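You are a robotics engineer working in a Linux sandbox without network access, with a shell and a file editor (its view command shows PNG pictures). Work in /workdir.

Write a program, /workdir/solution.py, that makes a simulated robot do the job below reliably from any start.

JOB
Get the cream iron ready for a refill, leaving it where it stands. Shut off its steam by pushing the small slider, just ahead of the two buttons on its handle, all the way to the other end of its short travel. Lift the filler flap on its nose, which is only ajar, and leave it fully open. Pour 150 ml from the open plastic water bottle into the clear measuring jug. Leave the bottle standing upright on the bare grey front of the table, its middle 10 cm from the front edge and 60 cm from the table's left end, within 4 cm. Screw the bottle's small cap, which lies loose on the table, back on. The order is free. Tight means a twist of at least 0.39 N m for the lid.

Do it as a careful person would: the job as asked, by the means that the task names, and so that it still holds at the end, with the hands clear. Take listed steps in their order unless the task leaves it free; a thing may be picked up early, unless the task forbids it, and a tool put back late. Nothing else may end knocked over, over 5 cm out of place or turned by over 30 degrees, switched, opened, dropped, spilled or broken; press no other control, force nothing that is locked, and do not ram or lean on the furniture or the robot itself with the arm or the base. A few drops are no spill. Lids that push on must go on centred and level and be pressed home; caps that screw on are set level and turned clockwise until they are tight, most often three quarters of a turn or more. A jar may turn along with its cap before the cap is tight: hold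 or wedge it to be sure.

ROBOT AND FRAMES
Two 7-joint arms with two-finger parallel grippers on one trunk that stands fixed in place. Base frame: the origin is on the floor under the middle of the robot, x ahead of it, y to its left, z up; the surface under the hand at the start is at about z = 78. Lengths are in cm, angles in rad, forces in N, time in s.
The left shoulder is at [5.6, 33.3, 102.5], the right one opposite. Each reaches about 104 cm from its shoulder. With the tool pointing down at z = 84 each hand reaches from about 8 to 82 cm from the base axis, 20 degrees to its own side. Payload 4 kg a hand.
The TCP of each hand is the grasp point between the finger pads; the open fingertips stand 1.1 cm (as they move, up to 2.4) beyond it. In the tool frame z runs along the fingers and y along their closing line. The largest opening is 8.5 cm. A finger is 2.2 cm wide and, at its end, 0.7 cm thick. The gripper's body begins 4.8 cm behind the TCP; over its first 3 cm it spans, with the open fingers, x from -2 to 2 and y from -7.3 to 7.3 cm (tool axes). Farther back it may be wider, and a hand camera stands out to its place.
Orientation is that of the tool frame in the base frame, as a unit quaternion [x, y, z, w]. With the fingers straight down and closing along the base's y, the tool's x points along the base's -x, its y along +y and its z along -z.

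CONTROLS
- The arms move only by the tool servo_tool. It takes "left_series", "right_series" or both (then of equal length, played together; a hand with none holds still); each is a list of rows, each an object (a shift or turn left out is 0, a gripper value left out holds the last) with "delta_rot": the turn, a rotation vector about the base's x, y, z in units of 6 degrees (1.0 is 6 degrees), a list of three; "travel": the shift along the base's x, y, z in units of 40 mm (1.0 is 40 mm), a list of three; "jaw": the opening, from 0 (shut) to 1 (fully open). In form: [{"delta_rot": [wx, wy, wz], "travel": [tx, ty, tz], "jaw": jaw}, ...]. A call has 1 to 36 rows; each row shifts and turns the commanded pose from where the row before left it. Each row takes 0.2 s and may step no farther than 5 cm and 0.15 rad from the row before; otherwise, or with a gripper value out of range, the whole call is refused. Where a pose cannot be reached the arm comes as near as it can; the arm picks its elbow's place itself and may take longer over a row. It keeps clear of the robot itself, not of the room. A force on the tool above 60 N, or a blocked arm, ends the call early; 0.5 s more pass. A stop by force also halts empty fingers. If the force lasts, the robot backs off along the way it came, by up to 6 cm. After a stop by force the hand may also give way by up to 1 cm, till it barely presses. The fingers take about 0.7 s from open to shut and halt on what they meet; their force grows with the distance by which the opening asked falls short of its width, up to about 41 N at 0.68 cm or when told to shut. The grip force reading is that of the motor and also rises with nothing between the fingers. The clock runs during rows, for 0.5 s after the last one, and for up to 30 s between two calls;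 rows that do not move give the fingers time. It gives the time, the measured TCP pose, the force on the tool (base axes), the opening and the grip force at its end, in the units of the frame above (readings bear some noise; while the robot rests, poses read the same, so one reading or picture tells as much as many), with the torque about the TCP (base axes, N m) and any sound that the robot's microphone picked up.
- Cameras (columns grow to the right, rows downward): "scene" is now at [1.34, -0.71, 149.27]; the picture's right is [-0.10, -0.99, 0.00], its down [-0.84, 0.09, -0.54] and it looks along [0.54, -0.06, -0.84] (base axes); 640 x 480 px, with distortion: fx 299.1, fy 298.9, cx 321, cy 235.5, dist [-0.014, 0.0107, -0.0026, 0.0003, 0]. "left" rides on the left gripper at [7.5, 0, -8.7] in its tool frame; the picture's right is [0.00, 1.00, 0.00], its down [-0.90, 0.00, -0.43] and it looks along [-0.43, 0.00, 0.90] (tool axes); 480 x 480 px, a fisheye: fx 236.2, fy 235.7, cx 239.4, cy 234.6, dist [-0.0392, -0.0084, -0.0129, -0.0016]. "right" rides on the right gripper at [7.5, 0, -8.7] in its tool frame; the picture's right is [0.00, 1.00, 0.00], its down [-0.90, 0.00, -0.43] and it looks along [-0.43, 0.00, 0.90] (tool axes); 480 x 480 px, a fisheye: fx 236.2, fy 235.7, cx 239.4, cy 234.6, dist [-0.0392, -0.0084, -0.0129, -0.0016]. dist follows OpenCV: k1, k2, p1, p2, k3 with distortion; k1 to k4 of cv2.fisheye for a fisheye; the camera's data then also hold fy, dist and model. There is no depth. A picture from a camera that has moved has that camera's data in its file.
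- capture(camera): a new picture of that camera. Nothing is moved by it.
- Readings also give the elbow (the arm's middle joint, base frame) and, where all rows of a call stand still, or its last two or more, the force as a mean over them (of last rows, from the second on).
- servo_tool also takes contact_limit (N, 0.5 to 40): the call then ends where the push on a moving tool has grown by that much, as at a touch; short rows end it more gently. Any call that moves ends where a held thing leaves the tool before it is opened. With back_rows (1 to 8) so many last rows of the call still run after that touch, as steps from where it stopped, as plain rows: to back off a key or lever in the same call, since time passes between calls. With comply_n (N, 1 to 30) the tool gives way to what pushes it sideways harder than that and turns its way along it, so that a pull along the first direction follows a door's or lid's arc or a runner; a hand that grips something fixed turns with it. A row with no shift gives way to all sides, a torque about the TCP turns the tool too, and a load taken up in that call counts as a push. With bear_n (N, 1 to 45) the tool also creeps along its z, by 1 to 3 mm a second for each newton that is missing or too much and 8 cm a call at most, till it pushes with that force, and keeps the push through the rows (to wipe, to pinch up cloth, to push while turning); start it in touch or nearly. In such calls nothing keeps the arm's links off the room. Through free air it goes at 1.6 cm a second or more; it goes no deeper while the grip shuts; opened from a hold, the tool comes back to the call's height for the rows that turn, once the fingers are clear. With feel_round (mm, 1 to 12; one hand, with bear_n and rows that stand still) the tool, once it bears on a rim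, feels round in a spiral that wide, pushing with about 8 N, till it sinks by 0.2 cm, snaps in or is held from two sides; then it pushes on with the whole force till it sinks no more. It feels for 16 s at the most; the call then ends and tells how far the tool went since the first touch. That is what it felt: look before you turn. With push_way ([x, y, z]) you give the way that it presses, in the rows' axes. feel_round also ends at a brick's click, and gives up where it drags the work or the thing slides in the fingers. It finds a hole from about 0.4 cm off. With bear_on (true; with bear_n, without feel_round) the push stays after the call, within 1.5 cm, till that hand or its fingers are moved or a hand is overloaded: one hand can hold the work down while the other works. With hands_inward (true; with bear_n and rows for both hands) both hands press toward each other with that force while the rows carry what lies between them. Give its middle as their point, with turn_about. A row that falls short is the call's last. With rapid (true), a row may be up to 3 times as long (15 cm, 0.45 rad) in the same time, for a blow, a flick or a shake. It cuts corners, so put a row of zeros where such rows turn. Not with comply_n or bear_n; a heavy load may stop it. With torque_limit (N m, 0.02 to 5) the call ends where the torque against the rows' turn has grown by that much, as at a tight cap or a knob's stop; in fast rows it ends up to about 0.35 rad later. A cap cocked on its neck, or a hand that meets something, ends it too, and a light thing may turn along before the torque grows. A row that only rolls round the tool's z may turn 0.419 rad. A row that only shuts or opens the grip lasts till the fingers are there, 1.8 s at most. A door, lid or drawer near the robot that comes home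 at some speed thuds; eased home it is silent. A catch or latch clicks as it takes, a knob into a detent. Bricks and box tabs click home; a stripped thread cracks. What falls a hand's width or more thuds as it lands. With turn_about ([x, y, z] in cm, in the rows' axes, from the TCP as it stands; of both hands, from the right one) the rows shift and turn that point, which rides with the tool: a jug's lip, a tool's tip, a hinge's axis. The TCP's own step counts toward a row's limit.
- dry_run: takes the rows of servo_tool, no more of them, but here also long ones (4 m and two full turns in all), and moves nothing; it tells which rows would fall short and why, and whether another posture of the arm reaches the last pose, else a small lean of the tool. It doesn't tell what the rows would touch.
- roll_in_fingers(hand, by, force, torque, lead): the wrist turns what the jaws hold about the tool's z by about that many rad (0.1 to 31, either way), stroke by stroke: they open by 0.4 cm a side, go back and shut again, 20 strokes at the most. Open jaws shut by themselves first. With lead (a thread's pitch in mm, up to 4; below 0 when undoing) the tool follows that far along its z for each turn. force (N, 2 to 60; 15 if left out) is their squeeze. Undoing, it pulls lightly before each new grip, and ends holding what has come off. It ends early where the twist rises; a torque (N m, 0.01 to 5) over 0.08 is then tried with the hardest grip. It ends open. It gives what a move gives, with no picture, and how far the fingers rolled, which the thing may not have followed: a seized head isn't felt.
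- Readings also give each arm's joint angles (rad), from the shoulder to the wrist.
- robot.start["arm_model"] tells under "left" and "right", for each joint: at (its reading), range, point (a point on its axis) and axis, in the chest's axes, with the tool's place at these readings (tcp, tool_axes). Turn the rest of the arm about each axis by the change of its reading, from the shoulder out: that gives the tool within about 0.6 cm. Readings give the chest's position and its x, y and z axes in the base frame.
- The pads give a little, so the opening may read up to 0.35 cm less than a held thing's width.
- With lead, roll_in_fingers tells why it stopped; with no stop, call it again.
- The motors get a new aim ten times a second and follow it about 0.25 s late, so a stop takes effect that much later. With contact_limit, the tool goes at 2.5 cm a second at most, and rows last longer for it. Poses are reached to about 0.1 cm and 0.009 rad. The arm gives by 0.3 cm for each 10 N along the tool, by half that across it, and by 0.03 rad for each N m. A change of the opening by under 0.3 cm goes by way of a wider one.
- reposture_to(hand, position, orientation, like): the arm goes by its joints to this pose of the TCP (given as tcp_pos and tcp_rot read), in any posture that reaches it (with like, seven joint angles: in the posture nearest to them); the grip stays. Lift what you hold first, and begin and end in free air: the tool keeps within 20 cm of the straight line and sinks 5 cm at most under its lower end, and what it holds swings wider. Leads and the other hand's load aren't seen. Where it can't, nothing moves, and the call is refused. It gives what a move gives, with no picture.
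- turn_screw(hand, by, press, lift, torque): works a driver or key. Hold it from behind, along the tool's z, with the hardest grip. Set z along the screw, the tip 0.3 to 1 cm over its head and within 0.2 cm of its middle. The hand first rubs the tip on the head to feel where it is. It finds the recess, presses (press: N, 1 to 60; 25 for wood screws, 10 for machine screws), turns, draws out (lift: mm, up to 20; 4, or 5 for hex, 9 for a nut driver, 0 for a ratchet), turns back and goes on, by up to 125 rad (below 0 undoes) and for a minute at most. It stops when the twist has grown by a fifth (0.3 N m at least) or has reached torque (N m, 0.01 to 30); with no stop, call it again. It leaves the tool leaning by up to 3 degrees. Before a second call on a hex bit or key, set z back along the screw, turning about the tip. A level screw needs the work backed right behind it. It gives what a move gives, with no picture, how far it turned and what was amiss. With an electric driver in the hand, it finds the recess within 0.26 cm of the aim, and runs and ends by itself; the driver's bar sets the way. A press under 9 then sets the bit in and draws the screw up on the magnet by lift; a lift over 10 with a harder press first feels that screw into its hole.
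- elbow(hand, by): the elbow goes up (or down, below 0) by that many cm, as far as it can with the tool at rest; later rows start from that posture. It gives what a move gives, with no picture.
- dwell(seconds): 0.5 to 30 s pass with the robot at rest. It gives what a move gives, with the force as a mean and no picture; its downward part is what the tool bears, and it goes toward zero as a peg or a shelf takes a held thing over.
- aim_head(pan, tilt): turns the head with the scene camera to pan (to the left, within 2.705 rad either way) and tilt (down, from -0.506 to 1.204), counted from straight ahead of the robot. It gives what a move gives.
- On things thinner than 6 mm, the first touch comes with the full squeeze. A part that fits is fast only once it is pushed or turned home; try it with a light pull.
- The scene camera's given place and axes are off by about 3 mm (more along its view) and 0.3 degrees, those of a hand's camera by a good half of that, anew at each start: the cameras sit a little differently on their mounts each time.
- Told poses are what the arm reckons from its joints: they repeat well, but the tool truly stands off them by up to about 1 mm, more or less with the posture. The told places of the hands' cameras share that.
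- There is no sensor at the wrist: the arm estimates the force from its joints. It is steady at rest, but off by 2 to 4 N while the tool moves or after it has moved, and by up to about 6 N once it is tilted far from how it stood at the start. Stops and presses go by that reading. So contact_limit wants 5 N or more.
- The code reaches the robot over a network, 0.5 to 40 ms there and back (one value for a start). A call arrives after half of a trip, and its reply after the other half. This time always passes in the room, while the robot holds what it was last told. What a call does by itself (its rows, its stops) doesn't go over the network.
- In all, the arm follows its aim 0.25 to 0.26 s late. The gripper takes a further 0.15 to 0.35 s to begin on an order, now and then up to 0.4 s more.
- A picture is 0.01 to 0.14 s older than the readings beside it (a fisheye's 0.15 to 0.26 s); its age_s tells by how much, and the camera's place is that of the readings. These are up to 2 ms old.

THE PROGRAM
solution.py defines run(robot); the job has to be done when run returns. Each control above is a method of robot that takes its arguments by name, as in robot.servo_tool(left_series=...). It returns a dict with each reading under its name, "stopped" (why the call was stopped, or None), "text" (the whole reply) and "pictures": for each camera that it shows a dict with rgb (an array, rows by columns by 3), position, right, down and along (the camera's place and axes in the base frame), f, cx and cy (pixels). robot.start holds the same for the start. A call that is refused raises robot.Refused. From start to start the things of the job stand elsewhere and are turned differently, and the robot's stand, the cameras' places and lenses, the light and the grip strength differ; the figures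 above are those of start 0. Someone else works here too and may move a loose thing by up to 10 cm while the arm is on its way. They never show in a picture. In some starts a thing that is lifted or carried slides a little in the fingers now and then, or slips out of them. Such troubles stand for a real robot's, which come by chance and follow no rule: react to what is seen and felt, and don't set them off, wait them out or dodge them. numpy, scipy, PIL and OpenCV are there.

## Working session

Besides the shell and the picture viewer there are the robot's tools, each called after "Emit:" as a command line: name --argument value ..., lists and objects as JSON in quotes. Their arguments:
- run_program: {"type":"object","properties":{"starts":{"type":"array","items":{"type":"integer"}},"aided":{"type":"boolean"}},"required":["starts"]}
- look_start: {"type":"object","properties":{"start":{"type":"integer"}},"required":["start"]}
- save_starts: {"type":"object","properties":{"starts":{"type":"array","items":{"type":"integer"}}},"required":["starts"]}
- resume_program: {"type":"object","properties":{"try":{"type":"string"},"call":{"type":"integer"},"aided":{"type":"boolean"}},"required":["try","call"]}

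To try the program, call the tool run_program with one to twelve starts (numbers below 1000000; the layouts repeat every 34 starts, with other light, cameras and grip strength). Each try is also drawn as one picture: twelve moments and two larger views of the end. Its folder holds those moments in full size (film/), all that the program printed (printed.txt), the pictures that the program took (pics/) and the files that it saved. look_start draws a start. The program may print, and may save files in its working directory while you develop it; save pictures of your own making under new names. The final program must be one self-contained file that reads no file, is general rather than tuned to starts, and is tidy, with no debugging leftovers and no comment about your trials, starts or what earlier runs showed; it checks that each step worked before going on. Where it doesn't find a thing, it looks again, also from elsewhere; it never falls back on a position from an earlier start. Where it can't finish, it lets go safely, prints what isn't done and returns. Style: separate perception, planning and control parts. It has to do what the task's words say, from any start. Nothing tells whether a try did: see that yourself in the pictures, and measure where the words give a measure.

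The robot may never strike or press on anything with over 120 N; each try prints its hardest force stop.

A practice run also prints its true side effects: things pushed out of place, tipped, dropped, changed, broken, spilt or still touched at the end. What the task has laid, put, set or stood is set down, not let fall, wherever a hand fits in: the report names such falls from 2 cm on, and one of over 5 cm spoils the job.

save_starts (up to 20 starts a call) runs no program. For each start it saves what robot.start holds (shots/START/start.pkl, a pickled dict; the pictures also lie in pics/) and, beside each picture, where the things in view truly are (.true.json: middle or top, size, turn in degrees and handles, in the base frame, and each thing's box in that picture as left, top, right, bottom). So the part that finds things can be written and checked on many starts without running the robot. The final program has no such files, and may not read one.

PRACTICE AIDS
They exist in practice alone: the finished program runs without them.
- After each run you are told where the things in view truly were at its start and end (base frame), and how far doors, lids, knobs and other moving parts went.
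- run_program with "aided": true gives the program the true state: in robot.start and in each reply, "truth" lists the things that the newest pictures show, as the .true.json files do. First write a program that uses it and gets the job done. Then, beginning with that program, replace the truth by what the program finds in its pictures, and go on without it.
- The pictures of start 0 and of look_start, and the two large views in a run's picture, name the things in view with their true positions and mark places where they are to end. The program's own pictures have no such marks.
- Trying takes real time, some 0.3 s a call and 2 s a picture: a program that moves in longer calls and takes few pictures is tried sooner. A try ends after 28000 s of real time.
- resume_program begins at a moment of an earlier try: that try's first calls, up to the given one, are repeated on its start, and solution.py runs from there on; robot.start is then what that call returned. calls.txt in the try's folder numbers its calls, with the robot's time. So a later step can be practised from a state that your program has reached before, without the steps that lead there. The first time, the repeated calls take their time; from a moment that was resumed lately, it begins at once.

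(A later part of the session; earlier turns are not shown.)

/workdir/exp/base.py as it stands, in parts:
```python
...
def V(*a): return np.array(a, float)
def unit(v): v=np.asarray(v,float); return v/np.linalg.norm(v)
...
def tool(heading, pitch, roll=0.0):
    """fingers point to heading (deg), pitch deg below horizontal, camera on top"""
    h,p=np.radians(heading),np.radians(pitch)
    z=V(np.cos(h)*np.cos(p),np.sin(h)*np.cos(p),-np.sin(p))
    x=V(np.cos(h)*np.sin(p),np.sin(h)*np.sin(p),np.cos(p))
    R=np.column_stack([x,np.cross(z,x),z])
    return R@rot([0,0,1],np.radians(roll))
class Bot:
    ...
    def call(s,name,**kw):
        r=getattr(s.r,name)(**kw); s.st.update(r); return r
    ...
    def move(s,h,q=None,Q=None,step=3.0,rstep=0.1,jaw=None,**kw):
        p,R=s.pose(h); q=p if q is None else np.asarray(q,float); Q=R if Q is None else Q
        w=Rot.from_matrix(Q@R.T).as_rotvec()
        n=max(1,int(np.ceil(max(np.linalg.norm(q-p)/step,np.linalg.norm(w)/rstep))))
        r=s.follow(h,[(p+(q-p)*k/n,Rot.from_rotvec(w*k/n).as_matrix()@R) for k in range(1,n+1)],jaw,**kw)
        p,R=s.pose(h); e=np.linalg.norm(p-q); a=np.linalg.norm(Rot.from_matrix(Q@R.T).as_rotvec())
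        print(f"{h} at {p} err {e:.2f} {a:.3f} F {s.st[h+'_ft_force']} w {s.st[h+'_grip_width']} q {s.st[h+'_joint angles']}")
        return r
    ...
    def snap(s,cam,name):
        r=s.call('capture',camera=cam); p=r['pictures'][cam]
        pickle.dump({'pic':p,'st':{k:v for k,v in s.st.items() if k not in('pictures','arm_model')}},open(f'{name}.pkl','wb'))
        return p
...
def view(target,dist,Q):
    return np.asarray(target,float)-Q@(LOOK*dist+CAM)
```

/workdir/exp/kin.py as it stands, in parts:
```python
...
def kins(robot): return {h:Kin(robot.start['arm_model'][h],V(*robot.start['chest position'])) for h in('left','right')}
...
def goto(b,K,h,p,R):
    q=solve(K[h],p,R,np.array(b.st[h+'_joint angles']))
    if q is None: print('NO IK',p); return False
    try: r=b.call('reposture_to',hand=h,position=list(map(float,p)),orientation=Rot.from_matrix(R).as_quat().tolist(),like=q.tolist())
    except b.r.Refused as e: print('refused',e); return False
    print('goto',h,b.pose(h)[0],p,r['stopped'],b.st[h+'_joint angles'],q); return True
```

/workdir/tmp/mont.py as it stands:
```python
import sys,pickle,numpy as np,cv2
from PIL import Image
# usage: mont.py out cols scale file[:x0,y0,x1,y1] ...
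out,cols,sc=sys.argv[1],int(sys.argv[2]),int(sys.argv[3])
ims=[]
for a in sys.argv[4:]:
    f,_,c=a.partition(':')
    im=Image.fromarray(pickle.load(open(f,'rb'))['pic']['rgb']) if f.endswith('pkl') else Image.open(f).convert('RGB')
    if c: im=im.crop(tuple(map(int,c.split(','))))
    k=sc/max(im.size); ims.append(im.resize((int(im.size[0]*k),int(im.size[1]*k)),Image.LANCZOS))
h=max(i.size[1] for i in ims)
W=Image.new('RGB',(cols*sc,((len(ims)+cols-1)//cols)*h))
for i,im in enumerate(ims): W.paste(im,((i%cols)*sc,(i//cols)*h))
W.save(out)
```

View /workdir/tmp/a.png

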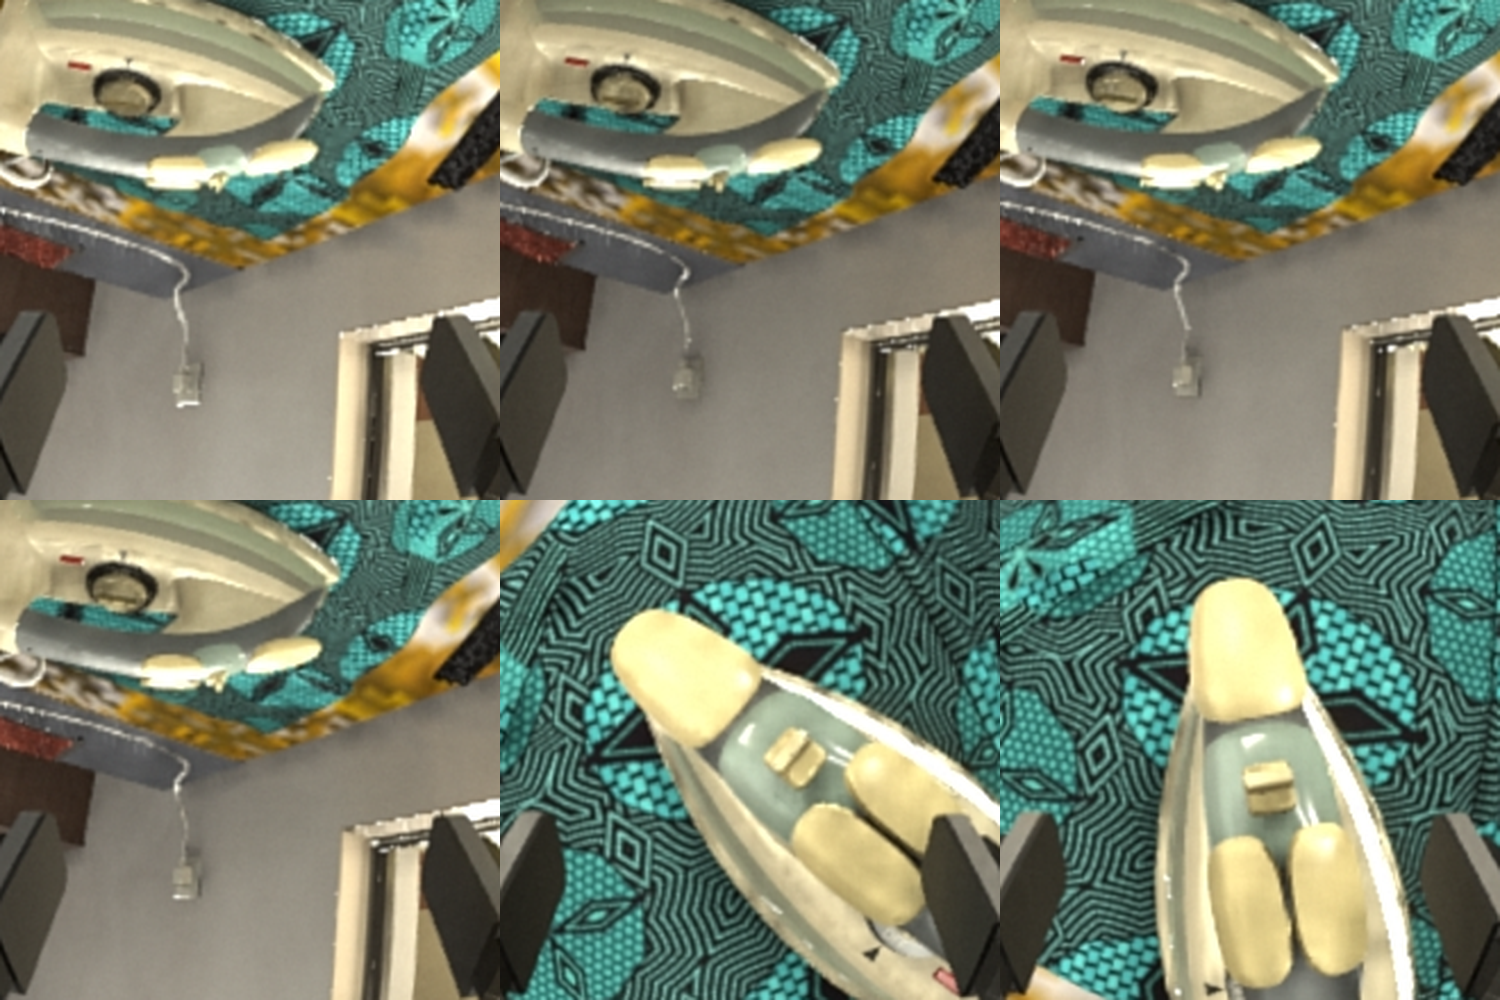

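View /workdir/tmp/b.png

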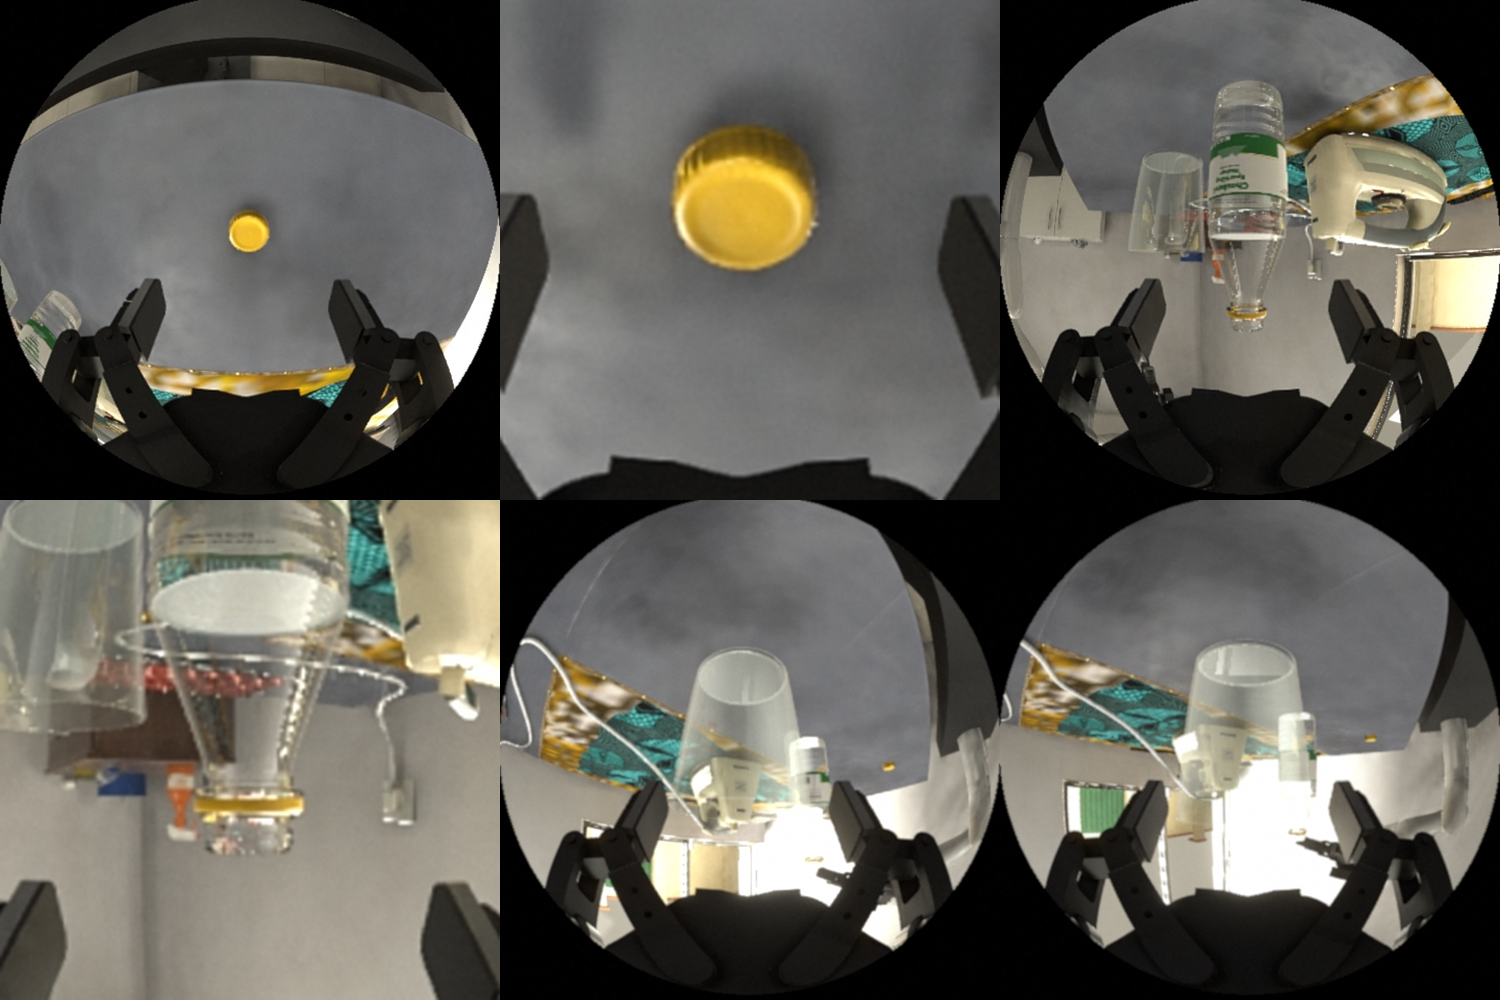

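```bash
cd /workdir; python3 -c "
from PIL import Image
print(Image.open('runs/004_start3/film.png').size, Image.open('runs/004_start3/film/00_0s.png').size)"; ls runs/004_start3/film
```

```text
(1280, 1000) (640, 400)
00_0s.png
01_6s.png
02_11s.png
03_18s.png
04_28s.png
05_34s.png
06_34s.png
07_41s.png
08_50s.png
09_58s.png
10_63s.png
11_67s.png
```

View /workdir/runs/004_start3/film.png

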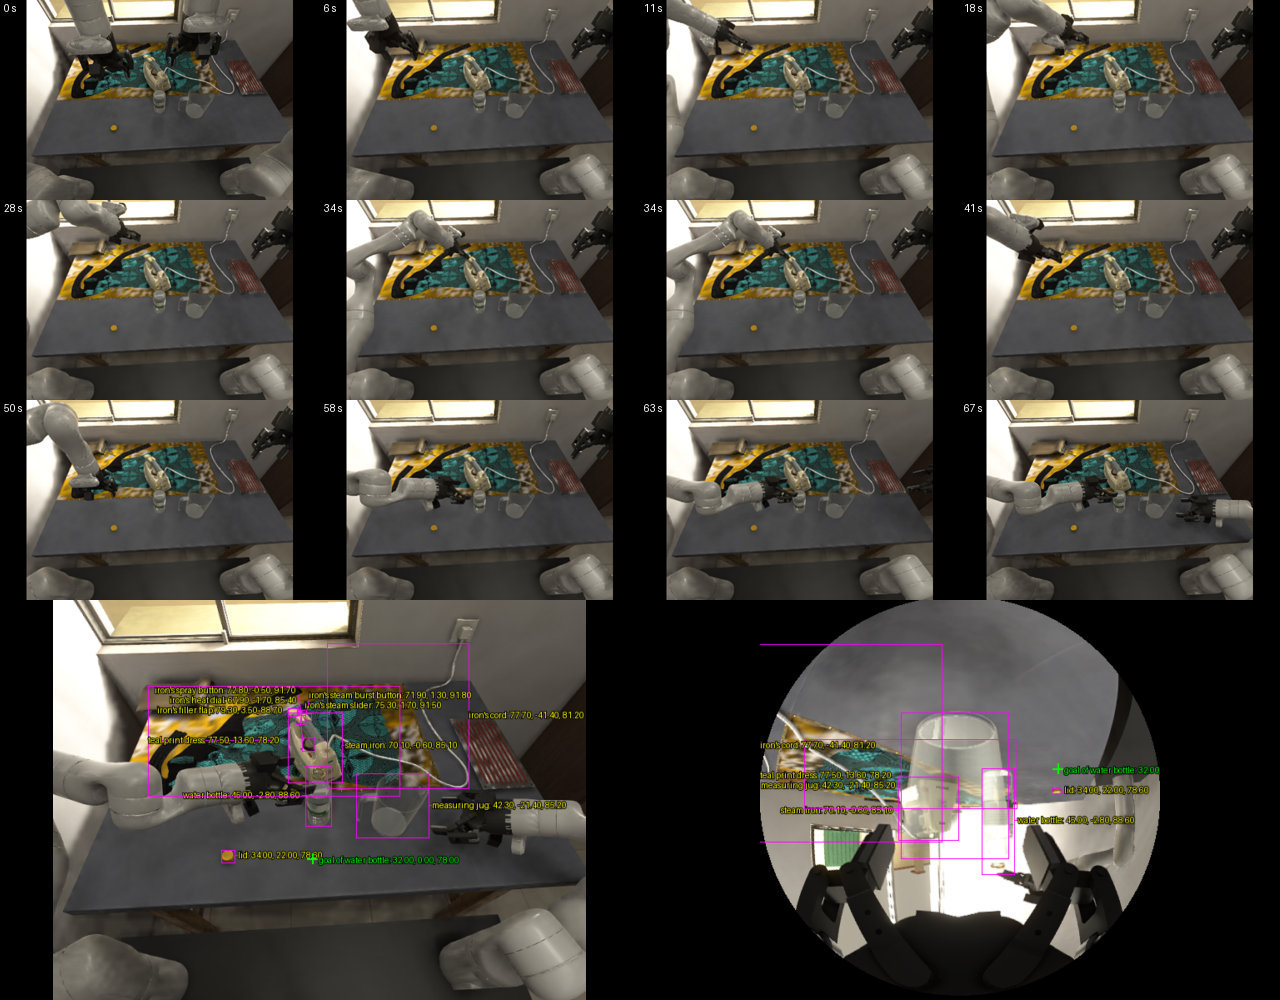

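```bash
cd /workdir; cat > exp/cam.py <<'E'
class Camera:
    def __init__(s,p):
        s.rgb=np.asarray(p['rgb']); s.pos=V(*p['position'])
        s.R=Rot.from_matrix(np.column_stack([p['right'],p['down'],p['along']])).as_matrix()
        s.f=V(p['f'],p.get('fy',p['f'])); s.c=V(p['cx'],p['cy']); s.k=np.array(p['dist'],float); s.fish=p.get('model')=='fisheye'
    def project(s,X):
        Y=(np.asarray(X,float)-s.pos)@s.R; k=s.k
        if s.fish:
            r=np.hypot(Y[...,0],Y[...,1])+1e-9; t=np.arctan2(r,Y[...,2]); t=np.minimum(t,1.25); t2=t*t
            d=t*(1+t2*(k[0]+t2*(k[1]+t2*(k[2]+t2*k[3]))))
            return Y[...,:2]*(d/r)[...,None]*s.f+s.c
        z=np.maximum(Y[...,2],1e-3); x=np.clip(Y[...,0]/z,-2,2); y=np.clip(Y[...,1]/z,-2,2); r2=x*x+y*y
        g=1+r2*(k[0]+r2*(k[1]+r2*k[4]))
        return np.stack([x*g+2*k[2]*x*y+k[3]*(r2+2*x*x),y*g+k[2]*(r2+2*y*y)+2*k[3]*x*y],-1)*s.f+s.c
    def ray(s,uv):
        uv=np.asarray(uv,float); K=np.array([[s.f[0],0,s.c[0]],[0,s.f[1],s.c[1]],[0,0,1]])
        n=(cv2.fisheye.undistortPoints if s.fish else cv2.undistortPoints)(uv.reshape(-1,1,2),K,s.k).reshape(uv.shape)
        d=np.concatenate([n,np.ones(n.shape[:-1]+(1,))],-1)@s.R.T
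        return d/np.linalg.norm(d,axis=-1,keepdims=True)
    def on_plane(s,uv,z):
        d=s.ray(uv); return s.pos+d*((z-s.pos[2])/d[...,2])[...,None]
    def sample(s,X,img=None):
        uv=s.project(X).astype(np.float32)
        return cv2.remap(s.rgb if img is None else img,uv[...,0],uv[...,1],cv2.INTER_LINEAR)
E
cat > exp/e3.py <<'E'
def run(robot):
    b=Bot(robot); K=kins(robot)
    goto(b,K,'right',V(45,-40,118),tool(0,70,0))
    goto(b,K,'left',V(45,35,118),tool(0,70,0))
    for i,(p,t) in enumerate([(0,0.95),(0.9,0.7),(1.8,0.7),(-0.9,0.7),(-1.8,0.7),(0,1.2)]):
        b.call('aim_head',pan=p,tilt=t); b.snap('scene',f's{i}')
    r=robot.dry_run(left_series=[{'travel':[5,0,0]},{'travel':[8,0,0]}]); print(r)
    r=robot.dry_run(left_series=[{'travel':[2,0,0]},{'travel':[1,0,0]}]); print(r)
    S=V(76.5,2.7,90); h='left'
    log=[]
    def mv(p,Q):
        q0=b.st[h+'_joint angles']; b.move(h,p,Q); log.append((h,q0,p,Q,b.st[h+'_joint angles']))
    mv(V(66,22,108),tool(-64,30,0))
    for i,(hd,pt,z,d) in enumerate([(-64,15,90,8),(-64,5,86,8),(-64,0,84.5,8),(-85,5,86,9)]):
        Q=tool(hd,pt,0); p=S-tool(hd,0)[:,2]*d; p[2]=z
        if i==3: print(b.call('elbow',hand=h,by=10)['text'])
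        mv(p,Q); b.snap(h,f'i{i}')
    mv(V(66,22,108),tool(-64,30,0))
    h='right'
    mv(V(60,-8,110),tool(26,60,0))
    for i,(hd,pt,d) in enumerate([(26,60,19),(26,50,19),(10,50,19),(50,50,19)]):
        Q=tool(hd,pt,0); mv(view(S,d,Q),Q); b.snap(h,f'j{i}')
    mv(V(60,-8,110),tool(26,60,0))
    mv(V(35,-28,100),tool(40,80,0)); b.snap(h,'k0')
    # camera on top views of the bottle
    h='left'; B=V(27.4,-2,88)
    mv(V(40,20,105),tool(-90,30,0))
    for i,(hd,pt,z,d) in enumerate([(-105,20,92,14),(-105,10,87,12),(-105,0,86,8)]):
        Q=tool(hd,pt,0); p=B-tool(hd,0)[:,2]*d; p[2]=z
        mv(p,Q); b.snap(h,f'b{i}')
    pickle.dump(log,open('log.pkl','wb'))
E
cat exp/base.py exp/kin.py exp/cam.py exp/e3.py > solution.py
```

```text
(no output)
```

Emit:
run_program --starts '[1]'

```text
start 1: the program ran to its end; ended at 61 s after 46 calls; force stops 0; side effects: none; picture: runs/005_start1/film.png
truly, at the start (base frame, cm): iron's steam slider middle [75.1, 7.0, 91.5], slid to 0.8 (shut 0.0, open 0.8); iron's filler flap middle [79.1, 8.9, 88.7], turned to 20.0 degrees (shut 0.0, open 100.0); water bottle middle [27.4, -2.0, 88.6], turned -129.0 degrees; measuring jug middle [34.2, -30.1, 85.2], turned -145.0 degrees; bare front of the table top [37.0, -1.0, 78.0], turned -90.0 degrees; lid middle [34.0, 27.0, 78.6], turned -90.0 degrees; iron's spray button middle [72.6, 4.7, 91.7], slid to -0.0 (shut 0.0, open 0.3); iron's heat dial middle [67.7, 3.5, 85.3], turned to 0.0 degrees (shut 0.0, open 270.0); iron's steam burst button middle [71.8, 6.5, 91.7], slid to -0.0 (shut 0.0, open 0.3); steam iron middle [70.0, 4.5, 85.1], turned 26.0 degrees
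truly, at the end (base frame, cm): iron's steam slider middle [75.1, 6.9, 91.5], slid to 0.8 (shut 0.0, open 0.8); iron's filler flap middle [79.1, 8.8, 88.7], turned to 19.8 degrees (shut 0.0, open 100.0); water bottle middle [27.4, -2.0, 88.6], turned -129.0 degrees; measuring jug middle [34.2, -30.1, 85.2], turned -145.0 degrees; bare front of the table top [37.0, -1.0, 78.0], turned -90.0 degrees; lid middle [34.0, 27.0, 78.6], turned -90.0 degrees; steam iron middle [70.0, 4.5, 85.1], turned 25.0 degrees; iron's heat dial middle [67.8, 3.4, 85.3], turned to 0.0 degrees (shut 0.0, open 270.0); iron's steam burst button middle [71.8, 6.5, 91.7], slid to -0.0 (shut 0.0, open 0.3); iron's spray button middle [72.7, 4.6, 91.7], slid to -0.0 (shut 0.0, open 0.3)
truly, parts that move: iron's steam slider slides from 0 (shut) to 8 (open) mm: 8 at the start, 8 to 8 on the way, 8 at the end; iron's filler flap turns from 0 (shut) to 100 (open) degrees: 20 at the start, 19.8 to 20 on the way, 19.8 at the end; iron's spray button slides from 0 (shut) to 3 (open) mm: -0 at the start, -0 to -0 on the way, -0 at the end; iron's heat dial turns from 0 (shut) to 270 (open) degrees: 0 at the start, 0 to 0 on the way, 0 at the end; iron's steam burst button slides from 0 (shut) to 3 (open) mm: -0 at the start, -0 to -0 on the way, -0 at the end
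.9, 2.6, 10.1] w 8.51 q [-0.162, 1.325, -0.126, 1.391, -1.82, 1.346, 2.751]
clock: 34.9
left_tcp_pos: [73.08, 9.92, 84.95]
left_tcp_rot: [0.597, -0.369, 0.6, 0.383]
left_ft_force: [1.8, 2.5, 10.6]
left_moment: [0.26, 0.22, -0.48]
left_grip_width: 8.51
left_gripper_force: 0.3
left_joint angles: [-0.164, 1.325, -0.127, 1.391, -1.82, 1.347, 2.749]
left_elbow: [46.21, 40.21, 112.79]
left hand out of reach, approached as far as the arm can: row 1
right_tcp_pos: [44.99, -39.97, 118.03]
right_tcp_rot: [0.985, 0.002, 0.174, 0.001]
right_ft_force: [-0.6, -0.1, 0.2]
right_moment: [0.02, -0.11, -0.24]
right_grip_width: 8.51
right_gripper_force: 0.0
right_joint angles: [-0.288, -0.047, -0.04, 1.536, -0.089, 1.316, 0.258]
right_elbow: [3.89, -32.92, 144.5]
chest position: [-0.02, 0.01, 102.48]
chest axes: [[1.0, 0.0, 0.0002], [0.0, 1.0, 0.0], [-0.0002, 0.0, 1.0]]
head pan, tilt: [0.0, 1.201]
left at [75.57 11.66 85.39] err 0.63 0.018 F [3.4, 2.2, 1.9] w 8.51 q [-0.14, 1.47, 0.0, 0.721, -1.461, 1.553, 2.206]
left at [ 66.08  22.09 107.96] err 0.13 0.004 F [4.7, 1.6, 2.9] w 8.51 q [-0.113, 0.564, 0.25, 1.504, -1.267, 1.293, 1.965]
right at [ 60.    -7.92 109.99] err 0.08 0.006 F [0.6, -0.7, -0.3] w 8.51 q [0.201, 0.34, -0.326, 1.421, 0.161, 0.878, -0.101]
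right at [73.15  1.05 97.7 ] err 0.12 0.007 F [0.2, 0.8, -1.6] w 8.51 q [0.358, 0.789, -0.244, 1.056, 0.26, 0.791, -0.162]
right at [72.06  0.53 96.86] err 0.07 0.003 F [1.2, -0.8, -0.2] w 8.51 q [0.374, 0.689, -0.175, 1.372, 0.311, 0.403, -0.262]
right at [71.7   1.87 96.9 ] err 0.03 0.003 F [1.2, -0.7, -1.1] w 8.51 q [0.684, 0.712, 0.162, 1.314, 0.342, 0.497, -0.668]
right at [73.42 -1.06 96.94] err 0.07 0.003 F [1.1, -1.3, -0.3] w 8.51 q [-0.035, 0.846, -0.684, 1.234, 0.262, 0.565, 0.393]
right at [ 59.99  -7.96 109.95] err 0.06 0.006 F [0.2, 0.1, 0.0] w 8.51 q [0.106, 0.354, -0.456, 1.422, 0.22, 0.88, -0.14]
right at [ 34.98 -28.06 100.03] err 0.07 0.006 F [1.2, 1.4, 0.3] w 8.51 q [-0.349, -0.077, -0.375, 2.1, -0.159, 0.979, 0.752]
left at [ 40.01  19.99 104.99] err 0.02 0.004 F [3.7, 3.2, 1.8] w 8.51 q [-0.225, 0.335, 0.208, 2.002, -0.967, 1.518, 2.447]
left at [30.99 11.56 92.01] err 0.05 0.006 F [1.8, 2.3, 2.6] w 8.51 q [-0.152, 0.737, 0.072, 2.246, -1.068, 1.339, 3.012]
left at [30.55  9.64 86.99] err 0.07 0.004 F [2.5, 3.9, 1.1] w 8.51 q [-0.496, 1.115, -0.405, 2.196, -0.993, 1.023, 3.058]
left at [29.41  5.64 86.01] err 0.11 0.004 F [2.2, 3.4, 3.2] w 8.51 q [-0.578, 1.414, -0.613, 2.157, -0.941, 0.869, 3.063]
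```

```bash
cd /workdir; D=runs/005_start1; head -14 $D/printed.txt | cut -c1-420; python3 tmp/mont.py tmp/a.png 3 500 $D/s0.pkl $D/s1.pkl $D/s2.pkl $D/s3.pkl $D/s4.pkl $D/s5.pkl; C=110,110,370,370; python3 tmp/mont.py tmp/b.png 3 500 $D/i0.pkl $D/i1.pkl $D/k0.pkl $D/b0.pkl $D/b1.pkl $D/b2.pkl
```

```text
goto right [ 45.   -39.96 118.04] [ 45. -40. 118.] None [-0.288, -0.047, -0.042, 1.536, -0.089, 1.316, 0.257] [-0.25 -0.05 -0.    1.54 -0.09  1.31  0.25]
goto left [ 44.98  34.99 117.96] [ 45.  35. 118.] None [0.187, -0.079, 0.236, 1.566, -0.002, 1.3, 0.052] [ 0.17 -0.08  0.22  1.56 -0.    1.31  0.05]
{'stopped': None, 'text': 'left hand would fall short: row 2 (row 2: joint 4 at its end (1 is at the shoulder); short by 21.8 cm and 0.0 rad; no clear posture reaches the last pose from here)', 'left hand would fall short': 'row 2 (row 2: joint 4 at its end (1 is at the shoulder); short by 21.8 cm and 0.0 rad; no clear posture reaches the last pose from here)', 'pictures': {}}
{'stopped': None, 'text': 'every row is in reach', 'every row is in reach': '', 'pictures': {}}
left at [ 66.07  22.06 107.96] err 0.10 0.002 F [2.9, 2.5, 3.1] w 8.51 q [-0.148, 0.56, 0.19, 1.504, -1.243, 1.265, 1.96]
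left at [73.02  9.8  90.04] err 0.10 0.008 F [3.6, 2.8, 3.3] w 8.51 q [-0.091, 1.031, -0.04, 1.508, -1.721, 1.103, 2.525]
left at [72.98  9.92 86.06] err 0.07 0.007 F [4.7, 2.7, 3.9] w 8.51 q [-0.14, 1.227, -0.089, 1.452, -1.808, 1.267, 2.719]
left at [73.07  9.91 84.97] err 0.48 0.020 F [1.9, 2.6, 10.1] w 8.51 q [-0.162, 1.325, -0.126, 1.391, -1.82, 1.346, 2.751]
clock: 34.9
left_tcp_pos: [73.08, 9.92, 84.95]
left_tcp_rot: [0.597, -0.369, 0.6, 0.383]
left_ft_force: [1.8, 2.5, 10.6]
left_moment: [0.26, 0.22, -0.48]
left_grip_width: 8.51
```

View /workdir/tmp/a.png

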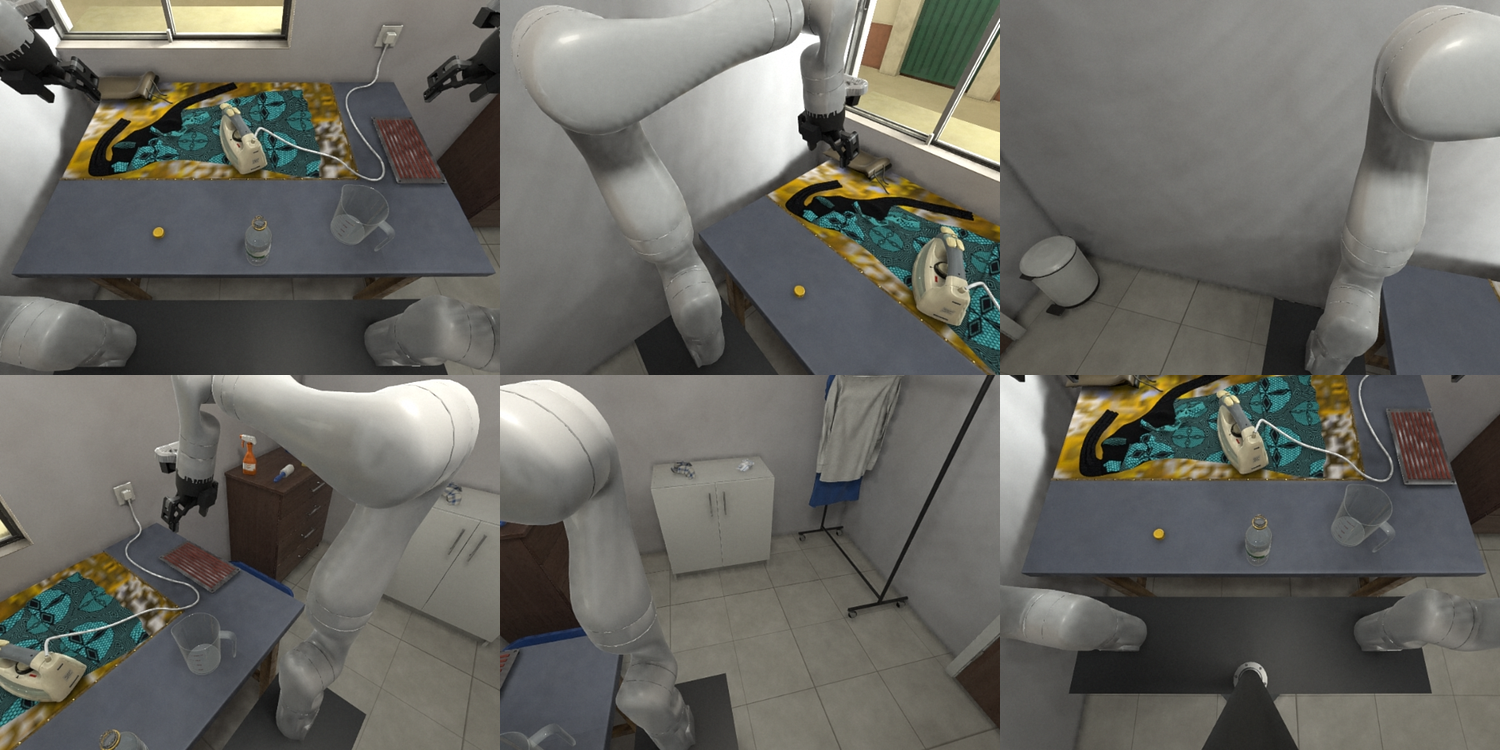

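View /workdir/tmp/b.png

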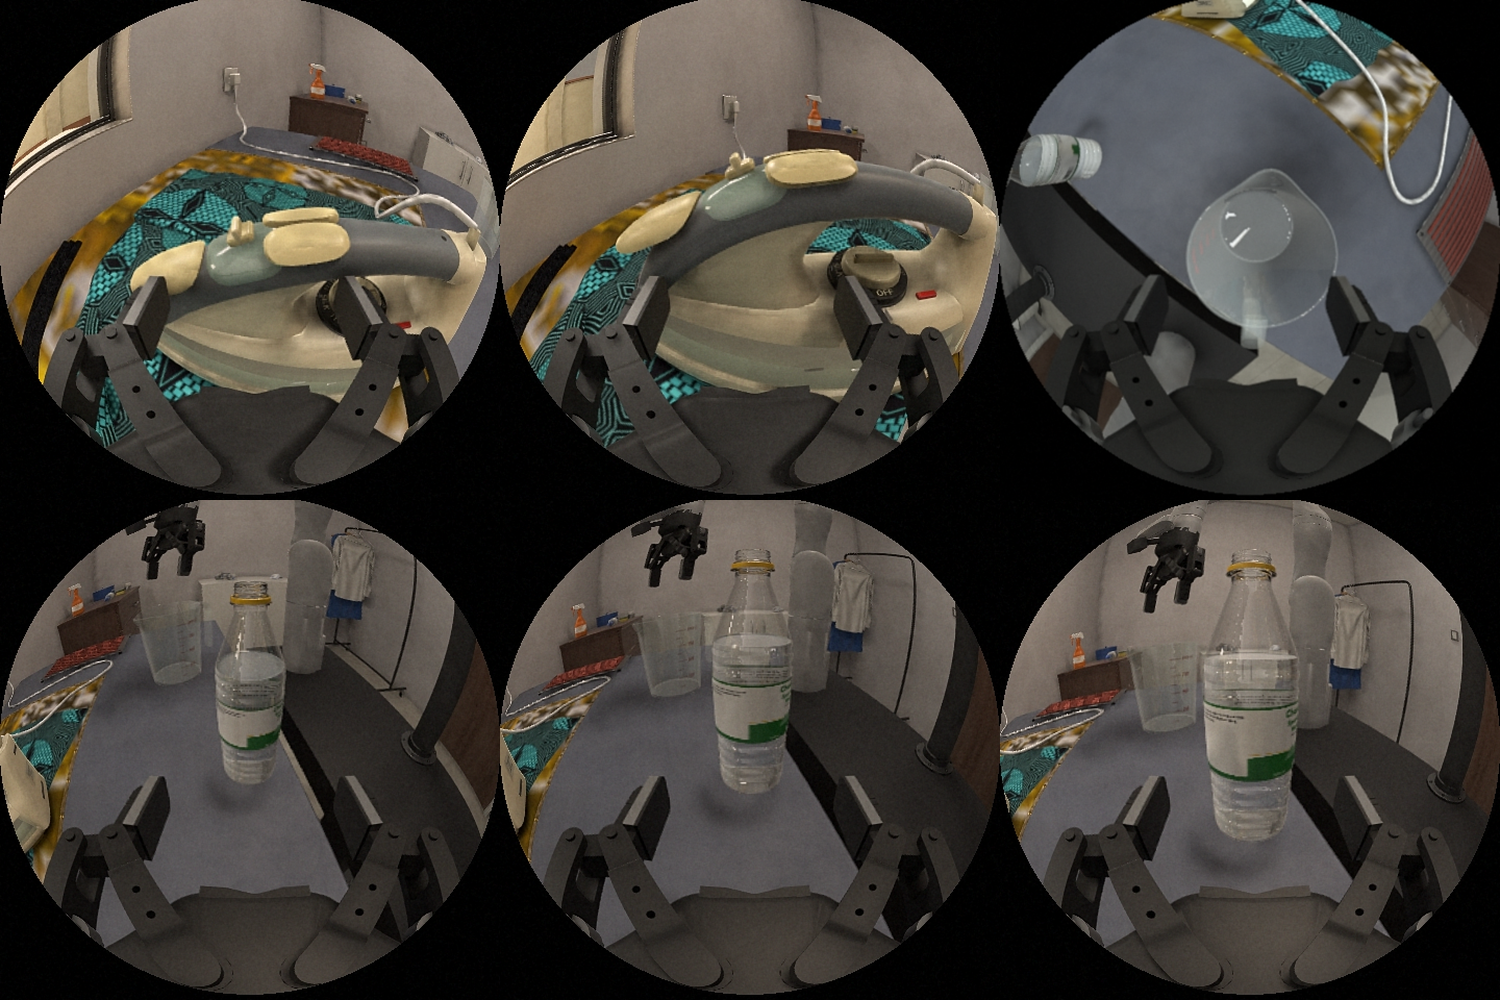

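```bash
cd /workdir; cat > tmp/u.py <<'E'
exec(open('/workdir/exp/base.py').read()); exec(open('/workdir/exp/kin.py').read()); exec(open('/workdir/exp/cam.py').read())
from PIL import Image
def load(f): return Camera(pickle.load(open(f,'rb'))['pic'])
def rect(cam,o,a,b,ra,rb,k,grid=1,lab=1):
    """picture of plane o+s*a+t*b ; s right, t up"""
    s=np.arange(ra[0],ra[1],1/k); t=np.arange(rb[1],rb[0],-1/k)
    X=o+s[None,:,None]*a+t[:,None,None]*b
    uv=cam.project(X).astype(np.float32)
    im=cv2.remap(cam.rgb,uv[...,0],uv[...,1],cv2.INTER_CUBIC); ov=im.copy()
    if grid:
        for g in np.arange(np.ceil(ra[0]/grid)*grid,ra[1],grid):
            x=int(round((g-ra[0])*k)); cv2.line(ov,(x,0),(x,len(t)),(255,0,0),1)
        for g in np.arange(np.ceil(rb[0]/grid)*grid,rb[1],grid):
            y=int(round((rb[1]-g)*k)); cv2.line(ov,(0,y),(len(s),y),(255,0,0),1)
        im=cv2.addWeighted(im,0.75,ov,0.25,0)
        for g in np.arange(np.ceil(ra[0]/grid/lab)*grid*lab,ra[1],grid*lab): cv2.putText(im,f'{g:g}',(int((g-ra[0])*k)+1,12),0,0.4,(255,255,0),1)
        for g in np.arange(np.ceil(rb[0]/grid/lab)*grid*lab,rb[1],grid*lab): cv2.putText(im,f'{g:g}',(1,int((rb[1]-g)*k)-2),0,0.4,(255,255,0),1)
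    return im
def save(f,rows):
    R=[]
    for r in rows:
        h=max(i.shape[0] for i in r); R.append(np.hstack([np.pad(i,((0,h-i.shape[0]),(0,0),(0,0))) for i in r]))
    w=max(i.shape[1] for i in R); Image.fromarray(np.vstack([np.pad(i,((0,0),(0,w-i.shape[1]),(0,0))) for i in R])).save(f)
E
cat > tmp/r1.py <<'E'
exec(open('tmp/u.py').read())
D='runs/005_start1/'
top=rect(load(D+'s0.pkl'),V(0,0,78),V(0,-1,0),V(1,0,0),(-80,80),(10,120),4,10)
c=load(D+'s2.pkl'); fl=rect(c,V(0,0,0),V(0,-1,0),V(1,0,0),(-120,-20),(-80,30),4,10)
ax=V(np.cos(np.radians(25.6)),np.sin(np.radians(25.6)),0); lat=np.cross(V(0,0,1),ax)
S=V(75.1,7.0,0)
i1=rect(load(D+'i1.pkl'),S,ax,V(0,0,1),(-7,10),(82,94),45)
i2=rect(load(D+'i2.pkl'),S,ax,V(0,0,1),(-7,10),(82,94),45)
save('tmp/a.png',[[top,fl],[i1,i2]])
out=[]
for f,B in((D+'b1.pkl',V(27.4,-2,78)),(D+'b2.pkl',V(27.4,-2,78)),('runs/004_start3/b1.pkl',V(45,-2.8,78)),('runs/004_start3/b2.pkl',V(45,-2.8,78))):
    c=load(f); d=unit((B-c.pos)*[1,1,0]); print(c.pos,np.linalg.norm((B-c.pos)[:2]))
    out.append(rect(c,B,np.cross(d,V(0,0,1)),V(0,0,1),(-4.5,4.5),(-1,23),42))
save('tmp/b.png',[out])
for f in('i0','i1','i2'): print(load(D+f+'.pkl').pos, (load(D+f+'.pkl').pos-S)@np.array([ax,lat]).T)
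E
python3 tmp/r1.py
```

```text
[32.38 16.62 95.9 ] 19.274459784907076
[31.64 14.   93.53] 16.55226872667309
[35.07 14.34 93.89] 19.808697584647003
[37.06 10.96 97.93] 15.886510000626318
[70.19 15.47 99.64] [-0.77  9.76]
[69.41 17.   94.33] [-0.81 11.48]
[69.29 17.81 92.41] [-0.57 12.26]
```

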